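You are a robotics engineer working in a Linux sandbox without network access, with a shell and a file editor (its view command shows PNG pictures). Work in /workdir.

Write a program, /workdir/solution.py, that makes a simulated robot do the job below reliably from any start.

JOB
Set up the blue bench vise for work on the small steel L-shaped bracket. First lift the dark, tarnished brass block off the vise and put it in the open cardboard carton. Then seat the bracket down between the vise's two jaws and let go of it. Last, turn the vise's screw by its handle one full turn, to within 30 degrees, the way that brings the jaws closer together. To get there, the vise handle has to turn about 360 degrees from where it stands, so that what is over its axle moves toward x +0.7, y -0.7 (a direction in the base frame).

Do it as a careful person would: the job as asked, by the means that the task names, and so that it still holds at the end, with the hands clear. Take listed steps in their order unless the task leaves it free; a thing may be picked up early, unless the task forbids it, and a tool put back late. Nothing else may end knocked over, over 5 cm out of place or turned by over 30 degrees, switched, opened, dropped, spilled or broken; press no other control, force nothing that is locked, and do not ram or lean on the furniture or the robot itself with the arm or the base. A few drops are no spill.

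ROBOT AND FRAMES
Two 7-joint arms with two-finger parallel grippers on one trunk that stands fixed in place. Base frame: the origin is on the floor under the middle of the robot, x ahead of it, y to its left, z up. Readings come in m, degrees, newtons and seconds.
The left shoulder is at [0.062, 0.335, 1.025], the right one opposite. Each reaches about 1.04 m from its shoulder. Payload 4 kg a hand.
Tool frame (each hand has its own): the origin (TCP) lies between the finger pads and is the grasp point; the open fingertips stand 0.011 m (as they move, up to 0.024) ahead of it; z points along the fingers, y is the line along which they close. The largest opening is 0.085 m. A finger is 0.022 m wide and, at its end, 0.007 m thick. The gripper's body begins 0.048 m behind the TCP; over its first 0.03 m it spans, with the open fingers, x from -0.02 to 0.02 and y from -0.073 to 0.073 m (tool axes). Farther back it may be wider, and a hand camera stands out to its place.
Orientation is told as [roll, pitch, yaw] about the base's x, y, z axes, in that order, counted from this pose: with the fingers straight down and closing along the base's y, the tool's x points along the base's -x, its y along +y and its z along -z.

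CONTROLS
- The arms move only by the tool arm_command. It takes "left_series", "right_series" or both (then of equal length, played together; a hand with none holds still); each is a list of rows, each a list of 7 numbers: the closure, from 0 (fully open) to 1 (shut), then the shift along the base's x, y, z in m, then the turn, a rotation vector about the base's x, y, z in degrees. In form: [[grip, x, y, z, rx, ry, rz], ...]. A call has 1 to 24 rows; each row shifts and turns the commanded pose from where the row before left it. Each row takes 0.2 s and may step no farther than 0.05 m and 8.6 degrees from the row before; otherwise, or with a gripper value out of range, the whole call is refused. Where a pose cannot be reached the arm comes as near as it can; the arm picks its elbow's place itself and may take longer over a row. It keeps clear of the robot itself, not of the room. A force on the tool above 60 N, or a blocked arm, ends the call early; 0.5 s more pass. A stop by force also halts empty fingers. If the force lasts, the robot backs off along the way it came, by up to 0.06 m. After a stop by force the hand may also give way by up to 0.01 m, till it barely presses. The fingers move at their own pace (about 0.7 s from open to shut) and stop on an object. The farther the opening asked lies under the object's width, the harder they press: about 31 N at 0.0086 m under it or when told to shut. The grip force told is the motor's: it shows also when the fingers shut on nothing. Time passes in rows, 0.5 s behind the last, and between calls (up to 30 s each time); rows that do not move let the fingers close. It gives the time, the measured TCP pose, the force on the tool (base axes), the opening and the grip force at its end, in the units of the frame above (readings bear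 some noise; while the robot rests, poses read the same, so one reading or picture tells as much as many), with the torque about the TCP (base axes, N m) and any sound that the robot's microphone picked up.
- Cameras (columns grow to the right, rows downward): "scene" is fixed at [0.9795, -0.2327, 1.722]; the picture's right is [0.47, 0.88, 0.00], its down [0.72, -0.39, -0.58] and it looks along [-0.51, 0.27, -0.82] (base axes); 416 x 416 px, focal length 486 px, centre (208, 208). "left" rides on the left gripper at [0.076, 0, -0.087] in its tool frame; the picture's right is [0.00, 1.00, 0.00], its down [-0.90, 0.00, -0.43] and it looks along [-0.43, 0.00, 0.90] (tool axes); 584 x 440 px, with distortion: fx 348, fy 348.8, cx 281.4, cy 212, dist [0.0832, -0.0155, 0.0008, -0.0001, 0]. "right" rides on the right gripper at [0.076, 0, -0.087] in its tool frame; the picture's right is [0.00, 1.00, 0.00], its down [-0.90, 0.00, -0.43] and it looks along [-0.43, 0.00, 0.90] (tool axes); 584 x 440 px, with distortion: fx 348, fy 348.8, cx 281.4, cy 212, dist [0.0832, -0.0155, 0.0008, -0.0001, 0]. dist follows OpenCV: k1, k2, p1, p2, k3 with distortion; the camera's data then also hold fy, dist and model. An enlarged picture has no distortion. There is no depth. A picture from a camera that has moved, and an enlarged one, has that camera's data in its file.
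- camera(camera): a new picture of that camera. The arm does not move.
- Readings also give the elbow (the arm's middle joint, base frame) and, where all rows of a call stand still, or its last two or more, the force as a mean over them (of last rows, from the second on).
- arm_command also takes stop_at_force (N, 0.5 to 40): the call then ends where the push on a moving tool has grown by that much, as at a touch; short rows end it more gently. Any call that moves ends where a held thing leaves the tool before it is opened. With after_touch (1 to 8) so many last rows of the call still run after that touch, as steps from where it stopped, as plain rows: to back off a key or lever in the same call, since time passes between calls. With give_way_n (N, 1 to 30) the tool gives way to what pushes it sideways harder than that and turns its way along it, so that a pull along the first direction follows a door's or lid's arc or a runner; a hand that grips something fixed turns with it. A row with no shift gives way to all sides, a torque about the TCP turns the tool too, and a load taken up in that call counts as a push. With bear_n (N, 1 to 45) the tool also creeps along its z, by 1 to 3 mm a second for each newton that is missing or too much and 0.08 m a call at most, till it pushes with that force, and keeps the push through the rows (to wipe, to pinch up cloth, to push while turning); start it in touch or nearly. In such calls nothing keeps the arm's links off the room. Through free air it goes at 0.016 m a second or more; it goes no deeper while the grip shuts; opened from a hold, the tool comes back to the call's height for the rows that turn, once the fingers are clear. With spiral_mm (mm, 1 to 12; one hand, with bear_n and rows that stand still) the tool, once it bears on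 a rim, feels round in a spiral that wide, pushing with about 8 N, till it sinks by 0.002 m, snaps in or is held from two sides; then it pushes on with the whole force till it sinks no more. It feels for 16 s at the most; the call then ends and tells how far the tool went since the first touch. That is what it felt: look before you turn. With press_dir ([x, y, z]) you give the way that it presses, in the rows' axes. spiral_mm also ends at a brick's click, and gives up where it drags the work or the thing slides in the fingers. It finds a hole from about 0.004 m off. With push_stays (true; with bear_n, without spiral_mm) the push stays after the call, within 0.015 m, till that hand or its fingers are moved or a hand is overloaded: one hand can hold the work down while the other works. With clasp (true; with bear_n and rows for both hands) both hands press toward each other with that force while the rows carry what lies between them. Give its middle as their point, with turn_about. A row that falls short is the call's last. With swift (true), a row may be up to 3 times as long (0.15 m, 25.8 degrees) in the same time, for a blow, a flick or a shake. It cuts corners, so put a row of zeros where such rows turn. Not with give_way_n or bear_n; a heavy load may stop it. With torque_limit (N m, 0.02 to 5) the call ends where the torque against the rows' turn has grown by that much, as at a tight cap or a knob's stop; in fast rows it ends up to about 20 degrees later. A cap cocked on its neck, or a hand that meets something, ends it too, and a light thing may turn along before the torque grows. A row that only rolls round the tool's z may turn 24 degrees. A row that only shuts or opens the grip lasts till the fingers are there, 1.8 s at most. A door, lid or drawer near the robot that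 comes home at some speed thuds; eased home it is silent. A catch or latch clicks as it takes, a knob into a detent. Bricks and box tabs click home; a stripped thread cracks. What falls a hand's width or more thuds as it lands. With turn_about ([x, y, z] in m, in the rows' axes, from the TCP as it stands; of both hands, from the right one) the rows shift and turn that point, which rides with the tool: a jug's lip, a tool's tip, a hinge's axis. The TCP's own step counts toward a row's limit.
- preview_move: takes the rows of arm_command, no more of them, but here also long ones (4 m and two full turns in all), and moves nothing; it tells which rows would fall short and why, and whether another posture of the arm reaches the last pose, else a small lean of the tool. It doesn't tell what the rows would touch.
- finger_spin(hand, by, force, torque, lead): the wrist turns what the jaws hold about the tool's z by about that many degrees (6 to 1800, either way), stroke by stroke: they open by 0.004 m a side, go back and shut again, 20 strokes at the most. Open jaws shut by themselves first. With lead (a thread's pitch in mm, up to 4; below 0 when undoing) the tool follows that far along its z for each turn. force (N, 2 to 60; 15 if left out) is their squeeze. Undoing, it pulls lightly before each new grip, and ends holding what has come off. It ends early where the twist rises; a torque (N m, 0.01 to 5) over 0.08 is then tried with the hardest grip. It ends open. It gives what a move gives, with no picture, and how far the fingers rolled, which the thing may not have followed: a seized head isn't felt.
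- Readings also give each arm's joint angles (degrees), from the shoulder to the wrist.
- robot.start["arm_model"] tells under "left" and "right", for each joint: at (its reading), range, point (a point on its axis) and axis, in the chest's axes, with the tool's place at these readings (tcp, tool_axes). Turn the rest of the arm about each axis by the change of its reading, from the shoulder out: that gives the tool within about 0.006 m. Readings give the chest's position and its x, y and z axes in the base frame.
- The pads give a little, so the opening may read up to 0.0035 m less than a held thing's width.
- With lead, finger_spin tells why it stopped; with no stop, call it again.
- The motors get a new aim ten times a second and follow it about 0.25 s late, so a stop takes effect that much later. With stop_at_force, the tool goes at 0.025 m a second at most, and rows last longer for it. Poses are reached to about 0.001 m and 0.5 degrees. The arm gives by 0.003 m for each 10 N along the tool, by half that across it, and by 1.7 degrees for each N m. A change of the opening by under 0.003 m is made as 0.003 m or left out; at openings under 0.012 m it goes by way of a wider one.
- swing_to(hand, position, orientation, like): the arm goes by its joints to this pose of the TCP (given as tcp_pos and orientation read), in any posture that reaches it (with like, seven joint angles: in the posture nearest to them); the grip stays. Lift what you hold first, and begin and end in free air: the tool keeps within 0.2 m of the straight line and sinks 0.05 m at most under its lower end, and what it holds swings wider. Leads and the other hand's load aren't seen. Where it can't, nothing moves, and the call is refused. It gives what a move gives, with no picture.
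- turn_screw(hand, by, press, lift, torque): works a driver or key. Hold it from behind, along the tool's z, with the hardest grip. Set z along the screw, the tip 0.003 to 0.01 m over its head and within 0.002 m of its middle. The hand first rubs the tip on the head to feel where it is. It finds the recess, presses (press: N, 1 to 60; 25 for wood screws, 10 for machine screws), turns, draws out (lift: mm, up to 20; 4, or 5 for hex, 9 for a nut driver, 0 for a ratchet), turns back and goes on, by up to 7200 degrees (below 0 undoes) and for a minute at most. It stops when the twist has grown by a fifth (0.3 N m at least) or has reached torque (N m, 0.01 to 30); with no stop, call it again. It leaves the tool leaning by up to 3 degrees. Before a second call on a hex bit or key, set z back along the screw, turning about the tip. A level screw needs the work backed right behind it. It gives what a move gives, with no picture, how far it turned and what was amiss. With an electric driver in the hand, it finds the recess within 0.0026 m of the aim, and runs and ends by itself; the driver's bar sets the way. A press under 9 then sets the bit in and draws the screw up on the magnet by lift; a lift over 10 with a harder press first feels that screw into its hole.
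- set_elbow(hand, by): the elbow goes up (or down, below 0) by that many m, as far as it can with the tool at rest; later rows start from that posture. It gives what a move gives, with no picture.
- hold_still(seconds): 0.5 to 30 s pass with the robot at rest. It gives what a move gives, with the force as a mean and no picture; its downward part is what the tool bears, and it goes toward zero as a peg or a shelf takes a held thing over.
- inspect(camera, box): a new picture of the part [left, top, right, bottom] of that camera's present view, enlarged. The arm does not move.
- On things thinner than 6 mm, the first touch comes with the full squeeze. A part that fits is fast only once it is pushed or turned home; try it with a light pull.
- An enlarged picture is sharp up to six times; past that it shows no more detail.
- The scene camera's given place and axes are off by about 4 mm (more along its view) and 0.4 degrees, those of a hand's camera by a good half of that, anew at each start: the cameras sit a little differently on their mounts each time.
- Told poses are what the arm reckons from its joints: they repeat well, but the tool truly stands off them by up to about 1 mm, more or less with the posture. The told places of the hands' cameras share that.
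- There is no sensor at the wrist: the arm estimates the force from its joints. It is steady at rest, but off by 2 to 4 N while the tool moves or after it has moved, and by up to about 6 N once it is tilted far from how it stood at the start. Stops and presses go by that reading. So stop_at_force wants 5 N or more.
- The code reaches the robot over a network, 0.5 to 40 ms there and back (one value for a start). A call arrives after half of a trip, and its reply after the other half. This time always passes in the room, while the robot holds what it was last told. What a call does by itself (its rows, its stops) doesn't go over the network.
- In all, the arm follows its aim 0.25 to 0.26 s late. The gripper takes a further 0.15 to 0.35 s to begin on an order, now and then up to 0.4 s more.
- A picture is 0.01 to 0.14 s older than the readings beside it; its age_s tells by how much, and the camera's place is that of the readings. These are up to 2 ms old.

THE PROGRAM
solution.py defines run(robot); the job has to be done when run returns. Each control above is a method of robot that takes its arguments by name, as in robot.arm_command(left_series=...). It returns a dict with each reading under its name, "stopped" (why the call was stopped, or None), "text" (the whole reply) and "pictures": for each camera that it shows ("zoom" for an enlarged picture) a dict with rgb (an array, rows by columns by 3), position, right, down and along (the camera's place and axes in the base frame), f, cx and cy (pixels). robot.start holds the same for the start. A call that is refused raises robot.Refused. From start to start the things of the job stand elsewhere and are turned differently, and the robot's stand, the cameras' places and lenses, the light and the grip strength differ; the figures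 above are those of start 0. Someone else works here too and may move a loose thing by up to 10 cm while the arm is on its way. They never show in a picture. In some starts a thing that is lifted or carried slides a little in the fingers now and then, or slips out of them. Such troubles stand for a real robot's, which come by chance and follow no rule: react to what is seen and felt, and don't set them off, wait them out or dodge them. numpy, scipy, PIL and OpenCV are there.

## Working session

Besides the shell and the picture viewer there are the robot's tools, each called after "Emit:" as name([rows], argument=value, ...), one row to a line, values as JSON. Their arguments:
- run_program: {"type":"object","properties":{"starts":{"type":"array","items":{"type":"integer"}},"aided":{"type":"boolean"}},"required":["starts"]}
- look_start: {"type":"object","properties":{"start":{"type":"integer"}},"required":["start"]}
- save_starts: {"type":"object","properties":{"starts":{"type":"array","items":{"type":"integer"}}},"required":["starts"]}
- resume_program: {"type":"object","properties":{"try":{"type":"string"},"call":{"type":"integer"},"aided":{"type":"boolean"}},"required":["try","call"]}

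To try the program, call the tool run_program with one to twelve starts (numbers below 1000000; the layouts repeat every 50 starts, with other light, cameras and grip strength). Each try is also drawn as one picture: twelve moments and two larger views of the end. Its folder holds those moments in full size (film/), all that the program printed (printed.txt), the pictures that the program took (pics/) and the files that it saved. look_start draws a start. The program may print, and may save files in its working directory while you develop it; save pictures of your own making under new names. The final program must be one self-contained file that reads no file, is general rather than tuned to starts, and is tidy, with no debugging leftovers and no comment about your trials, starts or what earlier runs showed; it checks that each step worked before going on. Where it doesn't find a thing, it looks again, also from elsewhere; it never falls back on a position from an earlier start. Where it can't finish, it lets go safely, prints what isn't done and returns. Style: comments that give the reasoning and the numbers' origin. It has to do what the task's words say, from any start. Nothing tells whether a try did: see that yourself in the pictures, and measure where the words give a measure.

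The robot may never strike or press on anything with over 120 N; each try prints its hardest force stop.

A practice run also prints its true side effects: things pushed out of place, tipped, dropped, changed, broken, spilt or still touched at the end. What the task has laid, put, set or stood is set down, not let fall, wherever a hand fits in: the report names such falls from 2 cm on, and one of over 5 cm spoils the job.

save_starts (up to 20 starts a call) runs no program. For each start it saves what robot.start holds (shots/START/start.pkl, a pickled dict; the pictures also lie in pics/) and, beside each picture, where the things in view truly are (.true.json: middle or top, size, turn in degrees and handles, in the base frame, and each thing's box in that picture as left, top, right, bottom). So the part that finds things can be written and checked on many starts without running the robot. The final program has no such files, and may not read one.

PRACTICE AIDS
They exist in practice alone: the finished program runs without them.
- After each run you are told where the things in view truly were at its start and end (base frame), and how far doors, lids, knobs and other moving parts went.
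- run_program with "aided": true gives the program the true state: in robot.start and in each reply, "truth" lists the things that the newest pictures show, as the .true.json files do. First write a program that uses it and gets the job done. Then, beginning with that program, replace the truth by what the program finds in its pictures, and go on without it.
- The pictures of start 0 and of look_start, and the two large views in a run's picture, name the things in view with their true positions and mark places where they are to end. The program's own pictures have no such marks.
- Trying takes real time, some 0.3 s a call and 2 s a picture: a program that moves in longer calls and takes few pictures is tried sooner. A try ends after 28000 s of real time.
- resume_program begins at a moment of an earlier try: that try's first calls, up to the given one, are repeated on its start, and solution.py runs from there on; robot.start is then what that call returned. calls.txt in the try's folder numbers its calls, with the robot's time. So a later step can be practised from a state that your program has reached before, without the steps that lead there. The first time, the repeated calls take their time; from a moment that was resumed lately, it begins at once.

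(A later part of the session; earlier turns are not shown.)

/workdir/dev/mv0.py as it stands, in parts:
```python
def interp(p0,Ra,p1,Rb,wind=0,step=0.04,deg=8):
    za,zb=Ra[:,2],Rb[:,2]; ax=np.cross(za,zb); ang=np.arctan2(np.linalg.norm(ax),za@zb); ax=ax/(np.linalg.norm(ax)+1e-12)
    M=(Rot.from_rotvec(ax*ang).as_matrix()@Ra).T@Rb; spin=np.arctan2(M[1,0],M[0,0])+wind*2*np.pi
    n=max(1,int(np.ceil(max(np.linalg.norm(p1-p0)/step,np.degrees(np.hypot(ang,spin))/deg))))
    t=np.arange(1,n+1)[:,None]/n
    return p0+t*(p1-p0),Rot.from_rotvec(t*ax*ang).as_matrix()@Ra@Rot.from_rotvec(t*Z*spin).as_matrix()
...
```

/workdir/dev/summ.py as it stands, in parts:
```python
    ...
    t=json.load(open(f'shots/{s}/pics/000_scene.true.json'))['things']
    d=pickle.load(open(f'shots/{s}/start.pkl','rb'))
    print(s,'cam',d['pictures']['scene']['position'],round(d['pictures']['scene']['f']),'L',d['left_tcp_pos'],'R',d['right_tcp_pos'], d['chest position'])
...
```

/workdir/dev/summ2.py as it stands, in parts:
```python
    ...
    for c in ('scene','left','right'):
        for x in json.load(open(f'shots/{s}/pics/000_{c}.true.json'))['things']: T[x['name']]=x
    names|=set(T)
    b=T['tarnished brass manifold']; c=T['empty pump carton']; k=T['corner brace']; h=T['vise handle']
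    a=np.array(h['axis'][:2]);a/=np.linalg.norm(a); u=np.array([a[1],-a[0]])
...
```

View /workdir/dev/m.png

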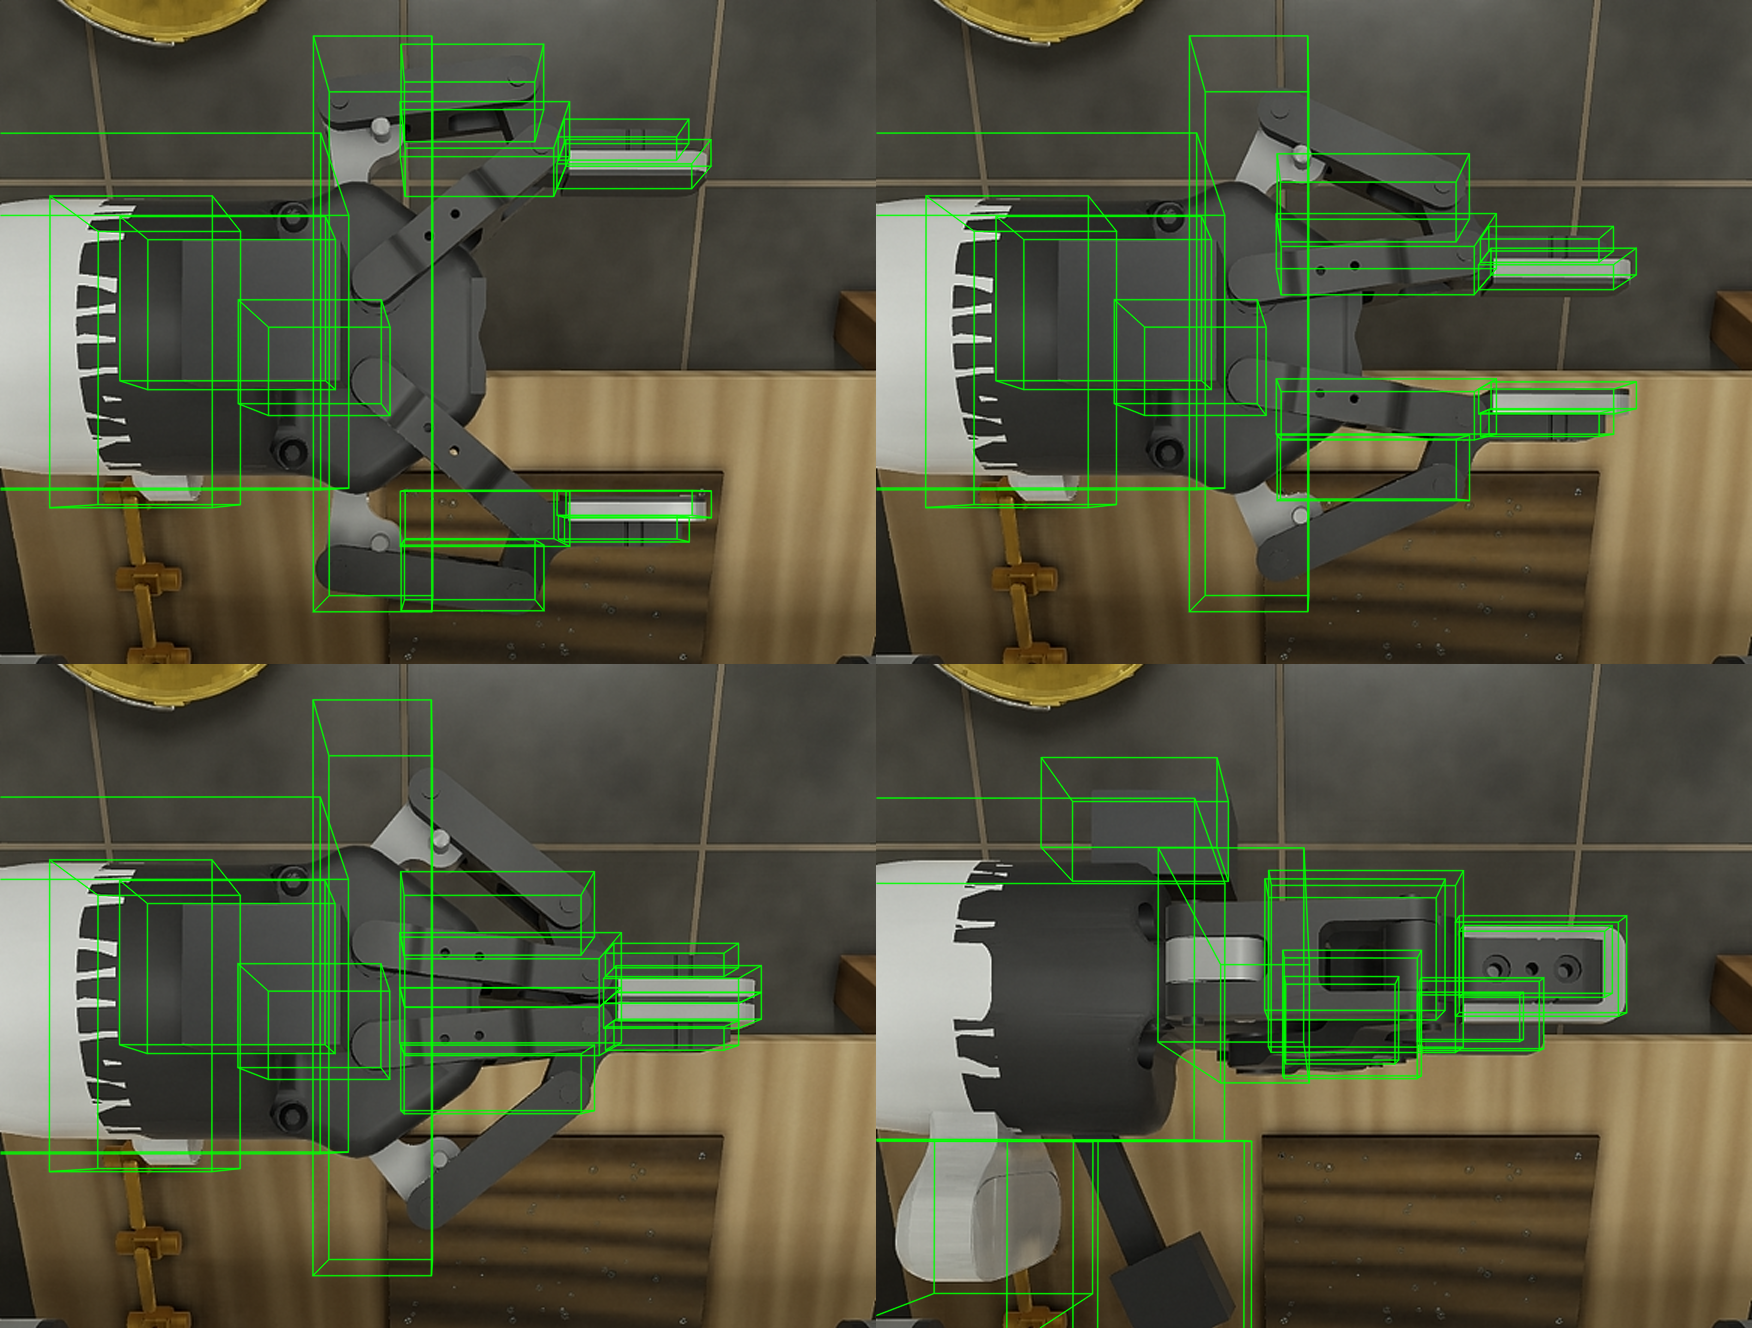

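View /workdir/dev/m1.png

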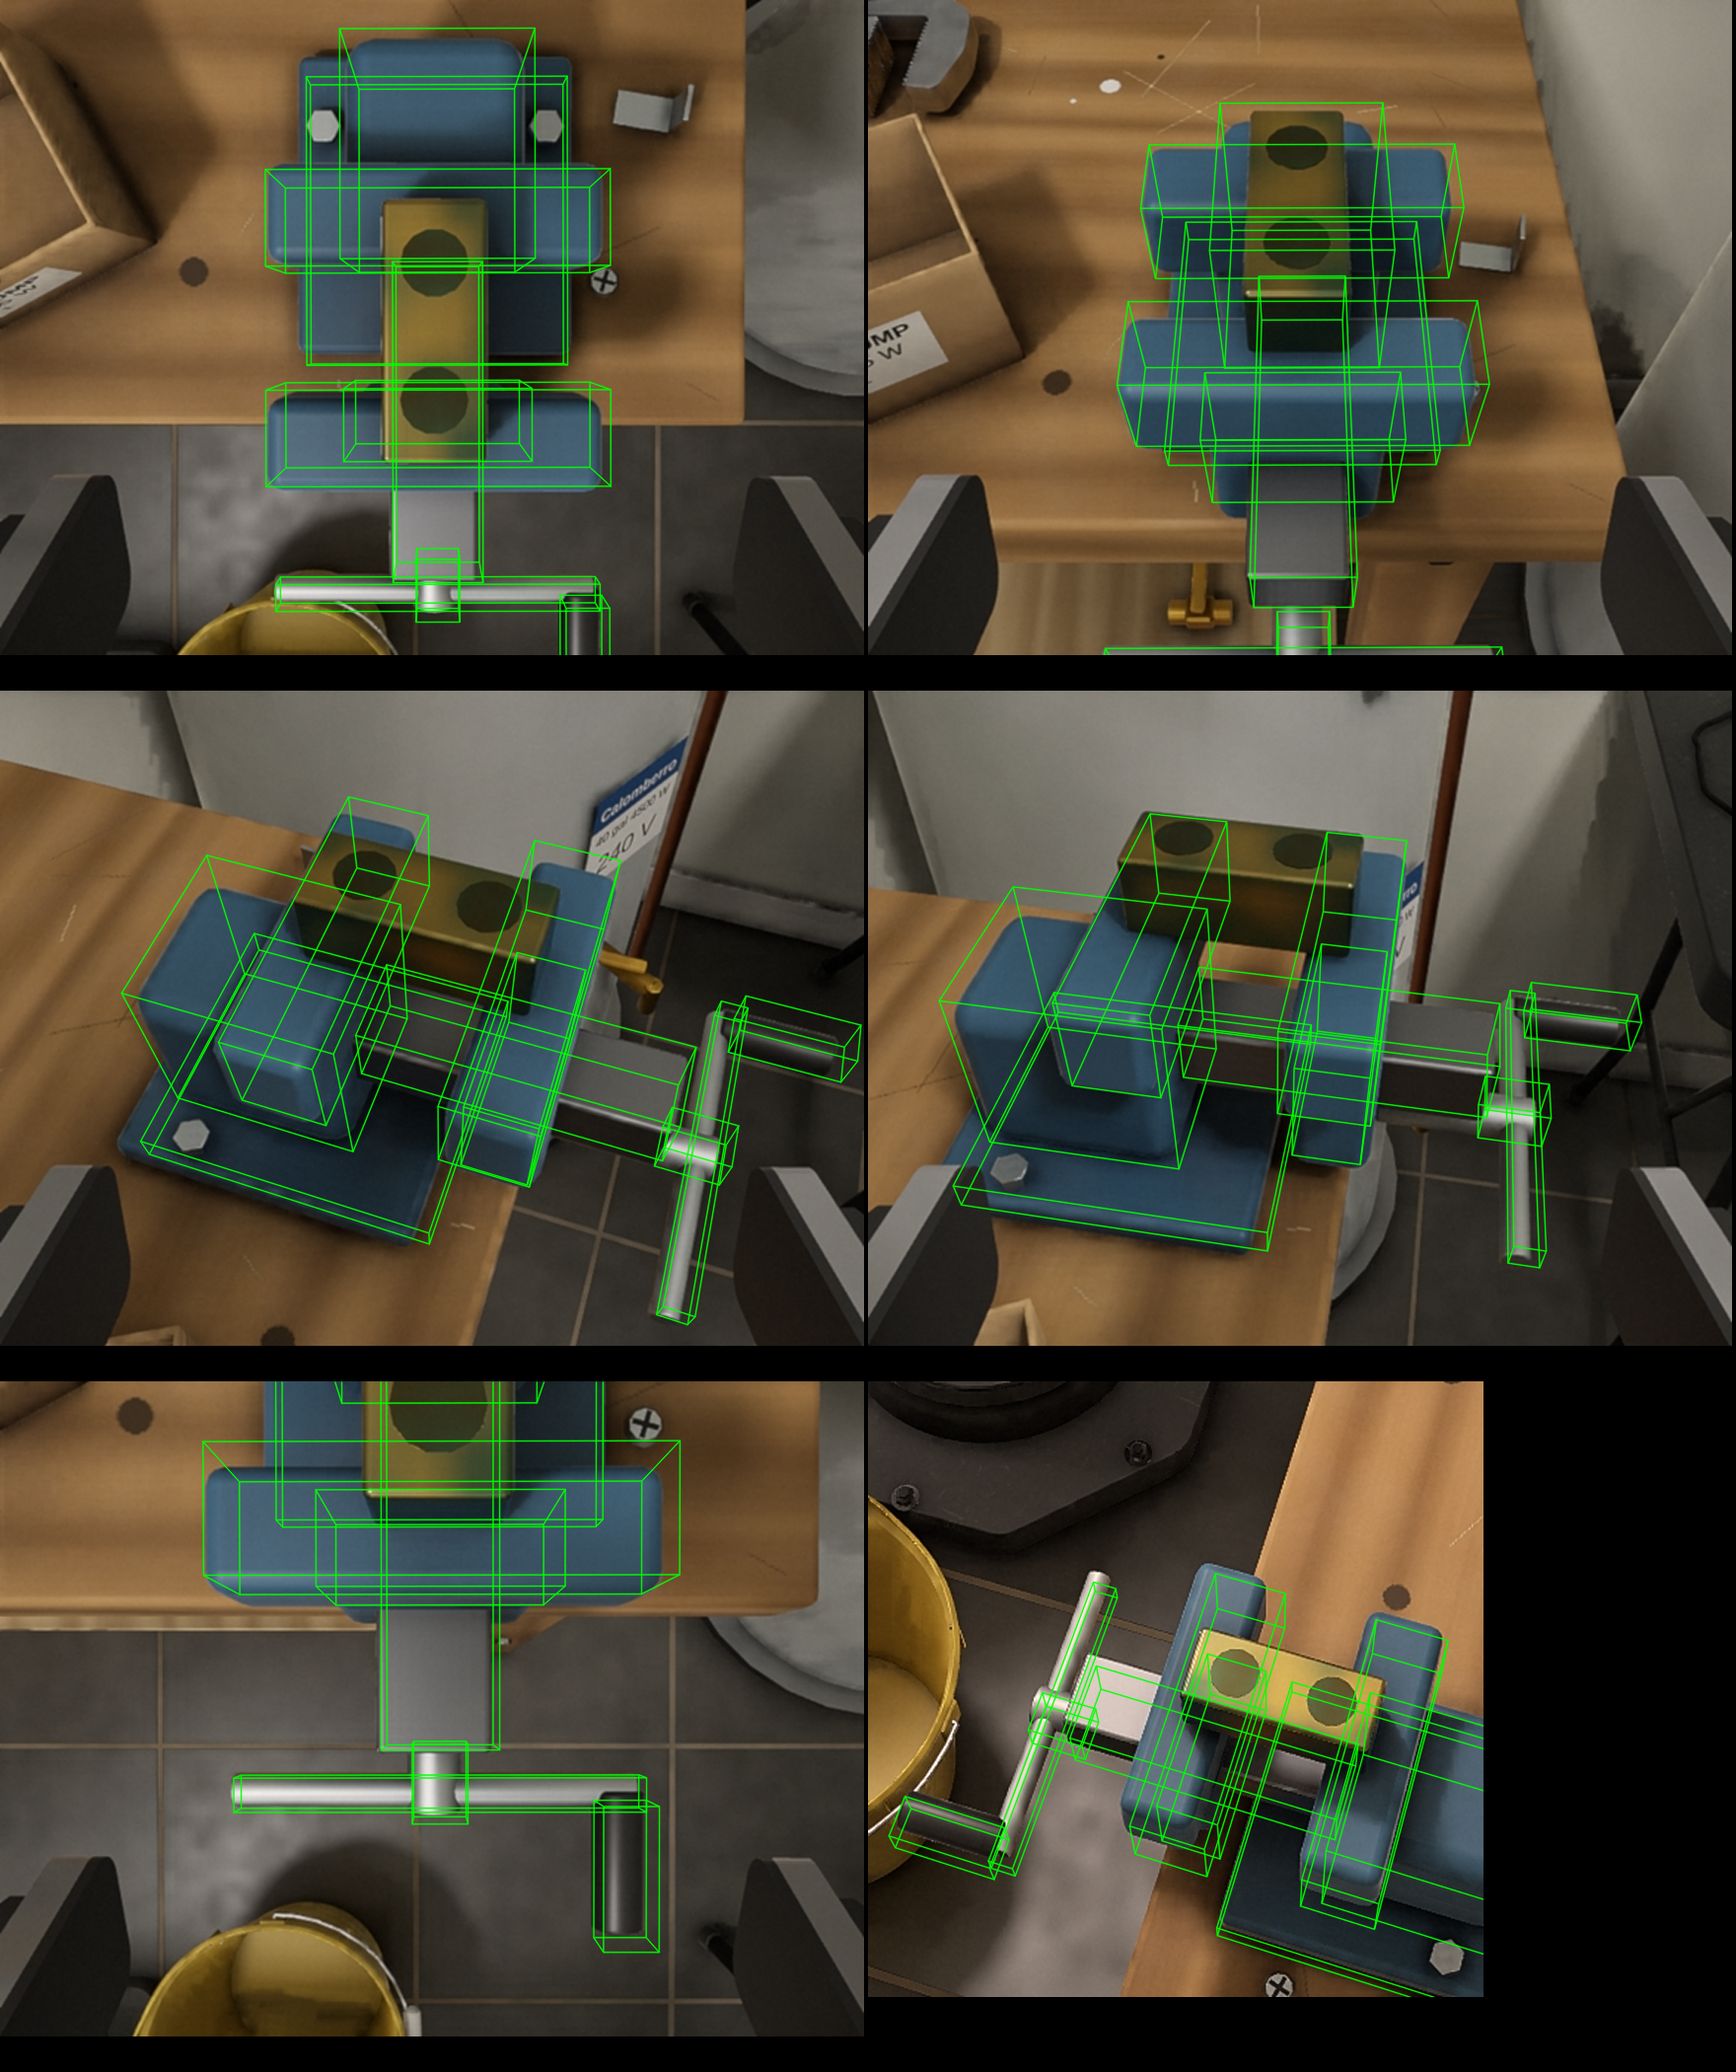

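```bash
mkdir -p /workdir/src; cd /workdir; cat > src/a_geom.py <<'E'
import itertools

import cv2
import numpy as np
from scipy.spatial.transform import Rotation

MM = 0.001
X, Y, Z = np.eye(3)


# ---------------------------------------------------------------- geometry
# A pose is a 4 x 4 matrix; most functions also take stacks of them. A shape is an array of boxes
# (x0, x1, y0, y1, z0, z1, edge radius), and a solid is a pair (pose, shape).

def shape(*boxes):
    """Boxes given in mm, with or without an edge radius."""
    return np.array([(*box, 0)[:7] for box in boxes], float) * MM


def unit(v):
    return v / (np.linalg.norm(v, axis=-1, keepdims=True) + 1e-12)


def shift(v):
    v = np.asarray(v, float)
    pose = np.tile(np.eye(4), (*v.shape[:-1], 1, 1))
    pose[..., :3, 3] = v
    return pose


def turn(rotvec):
    """Rotation by a rotation vector in degrees."""
    rotvec = np.asarray(rotvec, float)
    pose = shift(np.zeros_like(rotvec))
    pose[..., :3, :3] = Rotation.from_rotvec(rotvec, degrees=True).as_matrix()
    return pose


def turned(pose, rotvec):
    """The pose turned on the spot, about the base's axes."""
    result = turn(rotvec) @ pose
    result[..., :3, 3] = pose[..., :3, 3]
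    return result


def inverse(pose):
    return np.linalg.inv(pose)


def place_of(pose):
    return pose[..., :3, 3]


def rotvec_between(a, b):
    change = b[..., :3, :3] @ np.swapaxes(a[..., :3, :3], -1, -2)
    return Rotation.from_matrix(change).as_rotvec(degrees=True)


def distance(a, b):
    return np.linalg.norm(place_of(a) - place_of(b), axis=-1)


def apply(pose, points):
    return points @ np.swapaxes(pose[..., :3, :3], -1, -2) + pose[..., None, :3, 3]


def corners(boxes):
    return np.array([c for box in boxes for c in itertools.product(*box[:6].reshape(3, 2))])


def grid(*axes):
    return np.stack(np.meshgrid(*axes, indexing="ij"), -1).reshape(-1, len(axes))


def inside(boxes, points):
    points = points[:, None]
    return ((points > boxes[:, 0:6:2]) & (points < boxes[:, 1:6:2])).all(2).any(1)


def hidden(eye, points, solids):
    """Which points a solid hides from the eye (slab test). The boxes are shrunk a little, so that
    a point on a box's own surface stays visible."""
    result = np.zeros(len(points), bool)
    for pose, boxes in solids:
        start = apply(inverse(pose), eye[None])
        ray = (apply(inverse(pose), points) - start)[:, None] + 1e-12
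        shrink = 0.2 * MM + 0.4 * boxes[:, 6:]
        a, b = (boxes[:, 0:6:2] + shrink - start) / ray, (boxes[:, 1:6:2] - shrink - start) / ray
        enter, leave = np.minimum(a, b).max(2), np.maximum(a, b).min(2)
        result |= ((enter < leave) & (enter < 1) & (leave > 0)).any(1)
    return result


def gap(boxes, poses, solids):
    """Least distance from the shape, at each pose, to the solids; below 0 where they overlap.
    Two boxes are apart along one of 15 axes: their own six, or the nine cross products."""
    def middle_and_half(b):
        return (b[:, 1:6:2] + b[:, 0:6:2]) / 2, (b[:, 1:6:2] - b[:, 0:6:2]) / 2

    middle, half = middle_and_half(boxes)
    least = np.full(len(poses), 0.05)    # anything farther off than this is of no interest
    for pose, others in solids:
        local = inverse(pose) @ poses
        own = np.swapaxes(local[:, :3, :3], 1, 2)
        centres = apply(local, middle)
        extents = half @ np.abs(own)
        crossed = np.cross(np.eye(3)[:, None], own[:, None]).reshape(-1, 9, 3)
        axes = np.concatenate([np.broadcast_to(np.eye(3), own.shape), own, unit(crossed + 1e-7)], 1)
        for centre, size in zip(*middle_and_half(others)):
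            rough = (np.abs(centres - centre) - extents - size).max(2)
            i, j = np.nonzero(rough < least[:, None])
            apart = np.abs(np.einsum("nak,nk->na", axes[i], centres[i, j] - centre))
            apart -= np.einsum("nak,nk->na", np.abs(axes[i] @ local[i, :3, :3]), half[j])
            np.minimum.at(least, i, (apart - np.abs(axes[i]) @ size).max(1))
    return least
E
cat > src/c_see.py <<'E'


# ---------------------------------------------------------------- seeing

class Outline:
    """Points along the edges of a shape."""

    def __init__(self, boxes, spacing):
        self.boxes = boxes
        rows = []
        for box, axis in itertools.product(boxes, range(3)):
            radius = box[6]
            core = box[:6].reshape(3, 2) + [radius, -radius]
            count = round((core[axis, 1] - core[axis, 0]) / spacing)
            along, first, second = np.roll(np.eye(3), -axis, 0)
            for i, j, k in itertools.product((0, 1), (0, 1), range(count)):
                point = (along * np.interp(k + 0.5, (0, count), core[axis])
                         + first * core[(axis + 1) % 3, i] + second * core[(axis + 2) % 3, j])
                rows.append((point, along, first * (2 * i - 1), second * (2 * j - 1), [radius] * 3))
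        rows = np.array(rows)
        # Where two boxes join flush, two of the four quadrants round the line are filled: no edge.
        filled = sum(inside(boxes, rows[:, 0] + 0.1 * MM * (a * rows[:, 2] + b * rows[:, 3]))
                     for a in (1, -1) for b in (1, -1))
        self.rows = rows[(filled % 2 == 1) | (rows[:, 4, 0] > 0)]

    def seen(self, view, pose, others=()):
        """The edge points (and directions, both in the shape's frame) that the view should show.
        A rounded edge shows only as a contour, one radius out from the box's core."""
        points, along, first, second, radius = self.rows.transpose(1, 0, 2)
        ray = points - apply(inverse(pose), view.eye[None])
        outward = unit(np.cross(ray, along))
        outward *= np.sign((outward * (first + second)).sum(1, keepdims=True))
        contour = (ray * first).sum(1) * (ray * second).sum(1) < 0
        points = points + outward * radius
        world = apply(pose, points)
        keep = (contour | (radius[:, 0] == 0)) & view.shows(world)
        keep &= ~hidden(view.eye, world, [(pose, self.boxes), *others, *view.fingers])
        return points[keep], along[keep]


class View:
    """A picture with its camera, and for each edge direction the distance to the nearest edge."""
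    BINS = 12

    def __init__(self, picture, eye_error=np.zeros(3), fingers=()):
        self.rgb, self.f = picture["rgb"], picture["f"]
        self.centre = np.array([picture["cx"], picture["cy"]]) - 0.5    # pixel middles are whole
        if "dist" in picture:
            def matrix(fy):
                return np.array([[self.f, 0, self.centre[0]], [0, fy, self.centre[1]], [0, 0, 1]])
            self.rgb = cv2.undistort(self.rgb, matrix(picture["fy"]), np.array(picture["dist"]),
                                     None, matrix(self.f))
        self.eye = np.array(picture["position"]) + eye_error
        self.axes = np.array([picture["right"], picture["down"], picture["along"]])
        self.size = np.array(self.rgb.shape[1::-1])
        self.fingers = list(fingers)
        # In logarithms an edge is as strong in the shade as in the light; the 12 damps the grain.
        self.log = np.log(cv2.GaussianBlur(self.rgb.astype(np.float32), (0, 0), 1.0) + 12)
        self.edge_distance = self._edge_distances()

    def _edge_distances(self):
        dx, dy = (cv2.Sobel(self.log, cv2.CV_32F, *order) / 8 for order in ((1, 0), (0, 1)))
        strongest = (dx ** 2 + dy ** 2).argmax(2)[..., None]
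        dx, dy = (np.take_along_axis(d, strongest, 2)[..., 0] for d in (dx, dy))
        edges = cv2.Canny((dx * 1e4).astype(np.int16), (dy * 1e4).astype(np.int16),
                          EDGE_LO, EDGE_HI, L2gradient=True) > 0
        facing = np.arctan2(dy, dx) / np.pi * self.BINS
        self.edges = edges
        layers = []
        for k in range(self.BINS):
            near = np.abs((facing - k + self.BINS / 2) % self.BINS - self.BINS / 2) < 1.2
            layers.append(cv2.distanceTransform((~(edges & near)).astype(np.uint8), cv2.DIST_L2, 5))
        return np.minimum(np.vstack(layers), 1000)

    def project(self, points):
        local = (points - self.eye) @ self.axes.T
        return self.centre + self.f * local[..., :2] / np.maximum(local[..., 2:], 0.01)

    def shows(self, points):
        pixels = self.project(points)
        return ((pixels > 2) & (pixels < self.size - 3)).all(-1)

    def on_plane(self, pixels, height):
        """Where the rays through these pixels meet a level plane."""
        rays = np.c_[(pixels - self.centre) / self.f, np.ones(len(pixels))] @ self.axes
        return self.eye + rays * (height - self.eye[2]) / np.minimum(rays[:, 2:], -0.01)

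    def sample(self, image, points):
        """The image's values at these points; zero outside it."""
        column, row = np.moveaxis(np.clip(self.project(points).round(), 0, self.size - 1), -1, 0)
        values = image[row.astype(int), column.astype(int)]
        values[~self.shows(points)] = 0
        return values

    def support(self, points, along, poses, tolerance):
        """For each pose, how many of the edge points fall on a picture edge of their direction.
        The tolerance is in m, but never finer than the picture."""
        world = apply(poses, points)
        pixels = self.project(world)
        middle = len(poses) // 2
        step = self.project(apply(poses[middle], points + along * MM)) - pixels[middle]
        layer = np.round(np.arctan2(step[:, 0], -step[:, 1]) / np.pi * self.BINS) % self.BINS
        within = ((pixels >= 0) & (pixels <= self.size - 1)).all(-1)
        pixels[..., 1] += layer * self.size[1]
        off = cv2.remap(self.edge_distance, pixels.astype(np.float32), None, cv2.INTER_LINEAR)
        spread = np.hypot(0.8, tolerance * self.f / np.linalg.norm(world[middle, 0] - self.eye))
        return (within * np.exp(-0.5 * (off / spread) ** 2)).sum(1)

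EDGE_LO, EDGE_HI = 150, 300


def match(outline, views, poses, tolerance, others=()):
    """The share of the outline that the views bear out, for poses that are turned about alike."""
    found, expected = np.zeros(len(poses)), 0
    for view in views:
        points, along = outline.seen(view, poses[len(poses) // 2], others)
        if len(points):
            found += view.support(points, along, poses, tolerance)
            expected += len(points)
    # A pose that is nearly all hidden mustn't score well by a few lucky points.
    return found / max(expected, len(views) * len(outline.rows) / 8)


def refine(outline, views, pose, slides, spins, coarse, others=(), fine=0.3 * MM):
    """Climb to the best match, sliding along and turning about the given axes (base frame), with a
    tolerance that halves from coarse to fine. Gives the pose and its match."""
    lever = np.linalg.norm(outline.rows[:, 0], axis=1).mean()
    moves = grid(*[(-1, 0, 1)] * (len(slides) + len(spins)))
    slide = moves[:, :len(slides)] @ np.reshape(slides, (-1, 3))
    spin = np.degrees(moves[:, len(slides):] @ np.reshape(spins, (-1, 3)) / lever)
    stay = len(moves) // 2
    for tolerance in np.geomspace(coarse, fine, 1 + round(np.log2(coarse / fine))):
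        for _ in range(12):
            poses = shift(slide * tolerance / 2) @ turned(pose, spin * tolerance / 2)
            scores = match(outline, views, poses, tolerance, others)
            if scores.max() <= scores[stay] + 1e-4:
                break
            pose = poses[scores.argmax()]
    return pose, match(outline, views, pose[None], 2 * fine, others)[0]
E
cat > dev/tools.py <<'E'
import pickle,json,glob,time,os,sys
np.set_printoptions(suppress=True,linewidth=200,precision=4)
def show(view,items,s=1.0,edges=False):
    im=cv2.resize(view.rgb[:,:,::-1],None,fx=s,fy=s,interpolation=cv2.INTER_CUBIC)
    if edges:
        yy,xx=np.nonzero(view.edges); im[((yy+.5)*s).astype(int),((xx+.5)*s).astype(int)]=(255,255,0)
    for it in items:
        o,T=it[:2]
        pts,al=o.seen(view,T,it[2] if len(it)>2 else ())
        for q in (view.project(apply(T,pts))+.5)*s-.5: cv2.circle(im,tuple(np.round(q*16).astype(int)),14,(0,0,255),-1,cv2.LINE_AA,4)
    return im
def sheet(ims,cols,path):
    H=max(i.shape[0] for i in ims); W=max(i.shape[1] for i in ims)
    ims=[np.pad(i,((0,H-i.shape[0]),(0,W-i.shape[1]),(0,0))) for i in ims]
    while len(ims)%cols: ims.append(ims[0]*0)
    cv2.imwrite(path,np.vstack([np.hstack(ims[i:i+cols]) for i in range(0,len(ims),cols)]))
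def label(im,t): cv2.putText(im,str(t),(3,14),0,0.5,(0,0,0),3); cv2.putText(im,str(t),(3,14),0,0.5,(0,255,0),1); return im
def truth(s):
    T={}
    for c in ('scene','left','right'):
        for x in json.load(open(f'shots/{s}/pics/000_{c}.true.json'))['things']: T[x['name']]=x
    return T
def vise_true(T):
    b=T['tarnished brass manifold']; return shift([*b['centre'][:2],0.89])@turn(Z*(b['yaw']-90))
def start(s): return pickle.load(open(f'shots/{s}/start.pkl','rb'))
E
cat > dev/fitvise.py <<'E'
for f in ('src/a_geom.py','src/c_see.py','dev/tools.py'): exec(open(f).read())
P=dict(pickle.load(open('runs/006_start14/mypics.pkl','rb'))); P4=dict(pickle.load(open('runs/004_start14/mypics.pkl','rb')))
pics=[P4['v_top_z'],P4['v_front_z'],P['v_diag_z'],P['v_side_z'],P['v_crank_z'],P['c1']]
V=vise_true(truth(14))
names='jx j0 j1 jz0 jz1 jr bx b0 b1 bz1 br px p0 p1 pz pr sx s0 sz0 sz1 sr cx c0 c1 cz0 cr barx bara barr k0 k1 kr ex ey ez'.split()
x=dict(zip(names,[50,18,47,75,110,4, 30,22,92,85,8, 55,-10,110,12,3, 15,-85,45,71,1.5, 31,-47,-18,25,6, 60,-100,5,-145,-103,8,0,0,0]))
def model(x):
    g=type('o',(),x)
    return shape((-g.jx,g.jx,g.j0,g.j1,g.jz0,g.jz1,g.jr),(-g.jx,g.jx,-g.j1,-g.j0,g.jz0,g.jz1,g.jr),(-g.bx,g.bx,g.b0,g.b1,0,g.bz1,g.br),(-g.px,g.px,g.p0,g.p1,0,g.pz,g.pr),(-g.sx,g.sx,g.s0,30,g.sz0,g.sz1,g.sr),(-g.cx,g.cx,g.c0,g.c1,g.cz0,85,g.cr),
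      (-g.barx,g.barx,g.bara-g.barr,g.bara+g.barr,33-g.barr,33+g.barr,g.barr),(55-g.kr,55+g.kr,g.k0,g.k1,33-g.kr,33+g.kr,g.kr))
views=[View(p) for p in pics]; eyes=[v.eye.copy() for v in views]
blk=Outline(shape((-14,14,-35,35,110,138,1.5)),3*MM)
def sc(x,tol):
    o=Outline(np.vstack([model(x),blk.boxes]),4*MM); t=0
    for i,v in enumerate(views):
        v.eye=eyes[i]+np.array([x['ex'],x['ey'],x['ez']])*MM@v.axes
        VV=V
        pts,al=o.seen(v,VV); t+=v.support(pts,al,VV[None],tol)[0]/len(pts)
    return t/len(views)
for tol in (2,1,0.5):
    for rep in range(2):
        best=sc(x,tol*MM)
        for n in names[::-1]:
            for d in (-2*tol,2*tol,-tol/2,tol/2):
                y=dict(x); y[n]+=d
                if n[-1]=='r' and y[n]<0.5: continue
                s=sc(y,tol*MM)
                if s>best+3e-4: best,x=s,y
        print(tol,round(best,3),{k:round(v,1) for k,v in x.items()})
sc(x,1e-3)
o=Outline(np.vstack([model(x),blk.boxes]),3*MM)
sheet([show(v,[(o,V)],1.5,True) for v in views],2,'dev/m.png')
E
time python3 dev/fitvise.py
```

```text
2 0.889 {'jx': 50, 'j0': 19.0, 'j1': 48.0, 'jz0': 75, 'jz1': 109.0, 'jr': 5.0, 'bx': 30, 'b0': 22, 'b1': 96, 'bz1': 84.0, 'br': 8, 'px': 56.0, 'p0': -10, 'p1': 110, 'pz': 13.0, 'pr': 2.0, 'sx': 15, 's0': -85, 'sz0': 44.0, 'sz1': 71, 'sr': 1.5, 'cx': 30.0, 'c0': -47, 'c1': -22, 'cz0': 20.0, 'cr': 11.0, 'barx': 57.0, 'bara': -99.0, 'barr': 4.0, 'k0': -144.0, 'k1': -98.0, 'kr': 4, 'ex': 1.0, 'ey': -1.0, 'ez': -4}
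2 0.906 {'jx': 50, 'j0': 20.0, 'j1': 48.0, 'jz0': 75, 'jz1': 109.0, 'jr': 5.0, 'bx': 31.0, 'b0': 22, 'b1': 96, 'bz1': 84.0, 'br': 11.0, 'px': 56.0, 'p0': -10, 'p1': 110, 'pz': 13.0, 'pr': 6.0, 'sx': 15, 's0': -85, 'sz0': 44.0, 'sz1': 71, 'sr': 2.5, 'cx': 30.0, 'c0': -47, 'c1': -22, 'cz0': 16.0, 'cr': 12.0, 'barx': 53.0, 'bara': -99.0, 'barr': 4.0, 'k0': -144.0, 'k1': -98.0, 'kr': 4, 'ex': 1.0, 'ey': -1.0, 'ez': -3.0}
1 0.791 {'jx': 50, 'j0': 20.0, 'j1': 48.0, 'jz0': 75.5, 'jz1': 109.0, 'jr': 5.0, 'bx': 31.0, 'b0': 22, 'b1': 96, 'bz1': 83.5, 'br': 11.0, 'px': 56.0, 'p0': -10, 'p1': 110.5, 'pz': 13.0, 'pr': 5.5, 'sx': 15, 's0': -84.5, 'sz0': 44.0, 'sz1': 70.5, 'sr': 2.5, 'cx': 29.5, 'c0': -47, 'c1': -22, 'cz0': 16.0, 'cr': 12.0, 'barx': 53.0, 'bara': -99.0, 'barr': 3.5, 'k0': -144.0, 'k1': -100.0, 'kr': 4.5, 'ex': 1.0, 'ey': -1.5, 'ez': -2.5}
1 0.797 {'jx': 50, 'j0': 20.0, 'j1': 48.0, 'jz0': 75.0, 'jz1': 109.0, 'jr': 5.0, 'bx': 30.5, 'b0': 22, 'b1': 96.5, 'bz1': 83.5, 'br': 11.5, 'px': 56.0, 'p0': -10, 'p1': 110.5, 'pz': 12.5, 'pr': 5.5, 'sx': 15, 's0': -84.5, 'sz0': 43.5, 'sz1': 70.0, 'sr': 2.5, 'cx': 29.5, 'c0': -47, 'c1': -22, 'cz0': 16.0, 'cr': 12.0, 'barx': 53.0, 'bara': -99.0, 'barr': 3.5, 'k0': -144.0, 'k1': -100.0, 'kr': 4.5, 'ex': 1.0, 'ey': -1.5, 'ez': -2.0}
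0.5 0.644 {'jx': 50, 'j0': 20.0, 'j1': 48.0, 'jz0': 74.8, 'jz1': 107.8, 'jr': 5.0, 'bx': 30.5, 'b0': 22, 'b1': 96.8, 'bz1': 82.2, 'br': 11.5, 'px': 56.0, 'p0': -10.2, 'p1': 110.5, 'pz': 11.2, 'pr': 4.5, 'sx': 14.8, 's0': -84.5, 'sz0': 43.2, 'sz1': 69.8, 'sr': 2.2, 'cx': 29.5, 'c0': -48.0, 'c1': -23.0, 'cz0': 16.0, 'cr': 12.0, 'barx': 53.0, 'bara': -99.0, 'barr': 3.5, 'k0': -144.0, 'k1': -100.0, 'kr': 4.2, 'ex': 1.0, 'ey': -1.2, 'ez': -1.8}
0.5 0.654 {'jx': 50, 'j0': 20.0, 'j1': 48.0, 'jz0': 74.8, 'jz1': 107.8, 'jr': 5.0, 'bx': 30.2, 'b0': 23.0, 'b1': 97.0, 'bz1': 81.0, 'br': 11.5, 'px': 56.0, 'p0': -10.2, 'p1': 110.5, 'pz': 11.2, 'pr': 4.5, 'sx': 14.8, 's0': -84.5, 'sz0': 43.2, 'sz1': 69.8, 'sr': 2.0, 'cx': 29.5, 'c0': -48.0, 'c1': -22.0, 'cz0': 16.0, 'cr': 13.0, 'barx': 53.0, 'bara': -99.0, 'barr': 3.5, 'k0': -143.8, 'k1': -100.0, 'kr': 4.2, 'ex': 1.0, 'ey': -1.2, 'ez': -1.5}
real	0m20.761s
user	0m19.406s
sys	0m0.412s
```

View /workdir/dev/m.png

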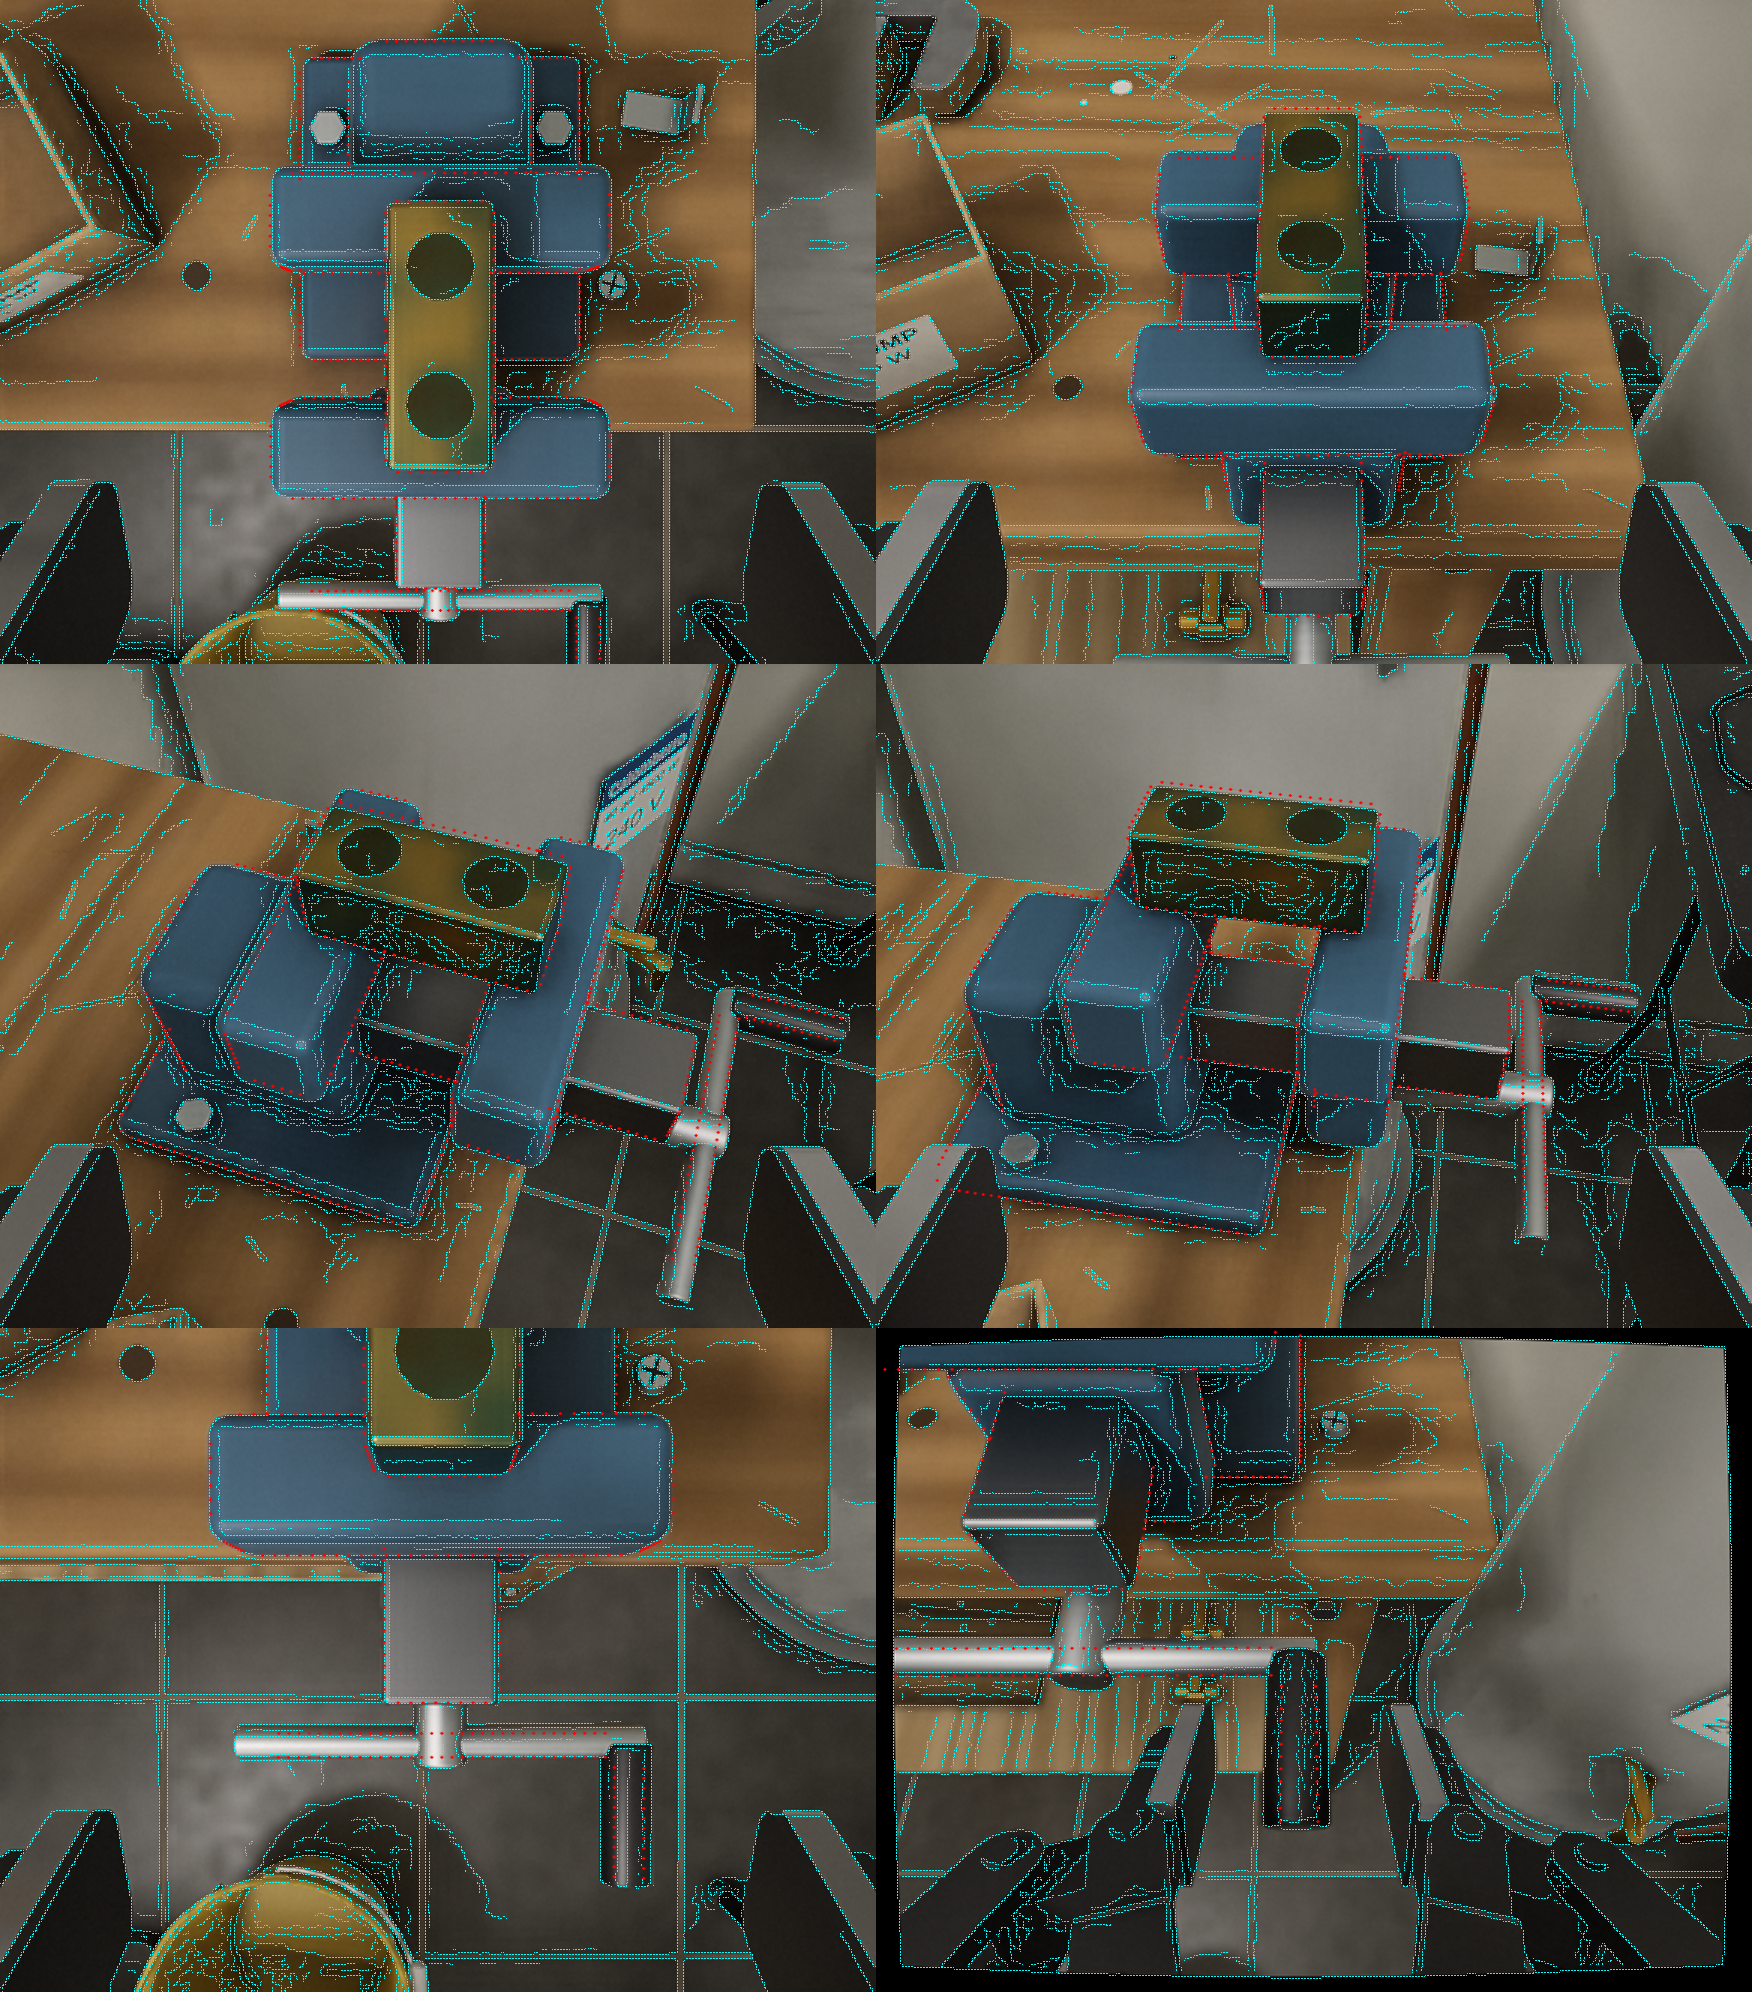

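```bash
cd /workdir; python3 - <<'E'
s=open('src/c_see.py').read()
old=s[s.index("    def _edge_distances"):s.index("        facing =")]
new='''    def _edge_distances(self):
        def slopes(image):
            return [cv2.Sobel(image, cv2.CV_32F, *order) / 8 for order in ((1, 0), (0, 1))]

        dx, dy = slopes(self.log)
        # Shadows and wood grain are soft: they are as steep in a blurred picture as in the sharp.
        sharp = np.hypot(dx, dy) - np.hypot(*slopes(cv2.GaussianBlur(self.log, (0, 0), 3)))
        strongest = np.hypot(dx, dy).argmax(2)[..., None]
        dx, dy, sharp = (np.take_along_axis(d, strongest, 2)[..., 0] for d in (dx, dy, sharp))
        edges = cv2.Canny((dx * 1e4).astype(np.int16), (dy * 1e4).astype(np.int16),
                          EDGE_LO, EDGE_HI, L2gradient=True) > 0
        edges &= sharp > SHARP
'''
s=s.replace(old,new).replace("EDGE_LO, EDGE_HI = 150, 300","EDGE_LO, EDGE_HI, SHARP = 200, 350, 0.014")
open('src/c_see.py','w').write(s)
E
cat > dev/fing.py <<'E'
for f in ('src/a_geom.py','src/c_see.py','dev/tools.py'): exec(open(f).read())
def tool(d,h): 
    T=shift(d[h+'_tcp_pos']); T[:3,:3]=Rotation.from_euler('xyz',d[h+'_orientation'],degrees=True).as_matrix()@np.diag([-1,1,-1.]); return T
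o=Outline(shape((-11,11,42.5,49.5,-26.5,11),(-11,11,-49.5,-42.5,-26.5,11)),2*MM)
ims=[]
for s in (0,3,7,14,15,22):
    d=start(s); v=View(d['pictures']['right']); T=tool(d,'right')
    im=show(v,[(o,T)],3,True); ims.append(np.hstack([im[740:1200,180:540],im[740:1200,1150:1510]]))
sheet(ims,2,'dev/m.png')
E
python3 dev/fing.py
```

```text
(no output)
```

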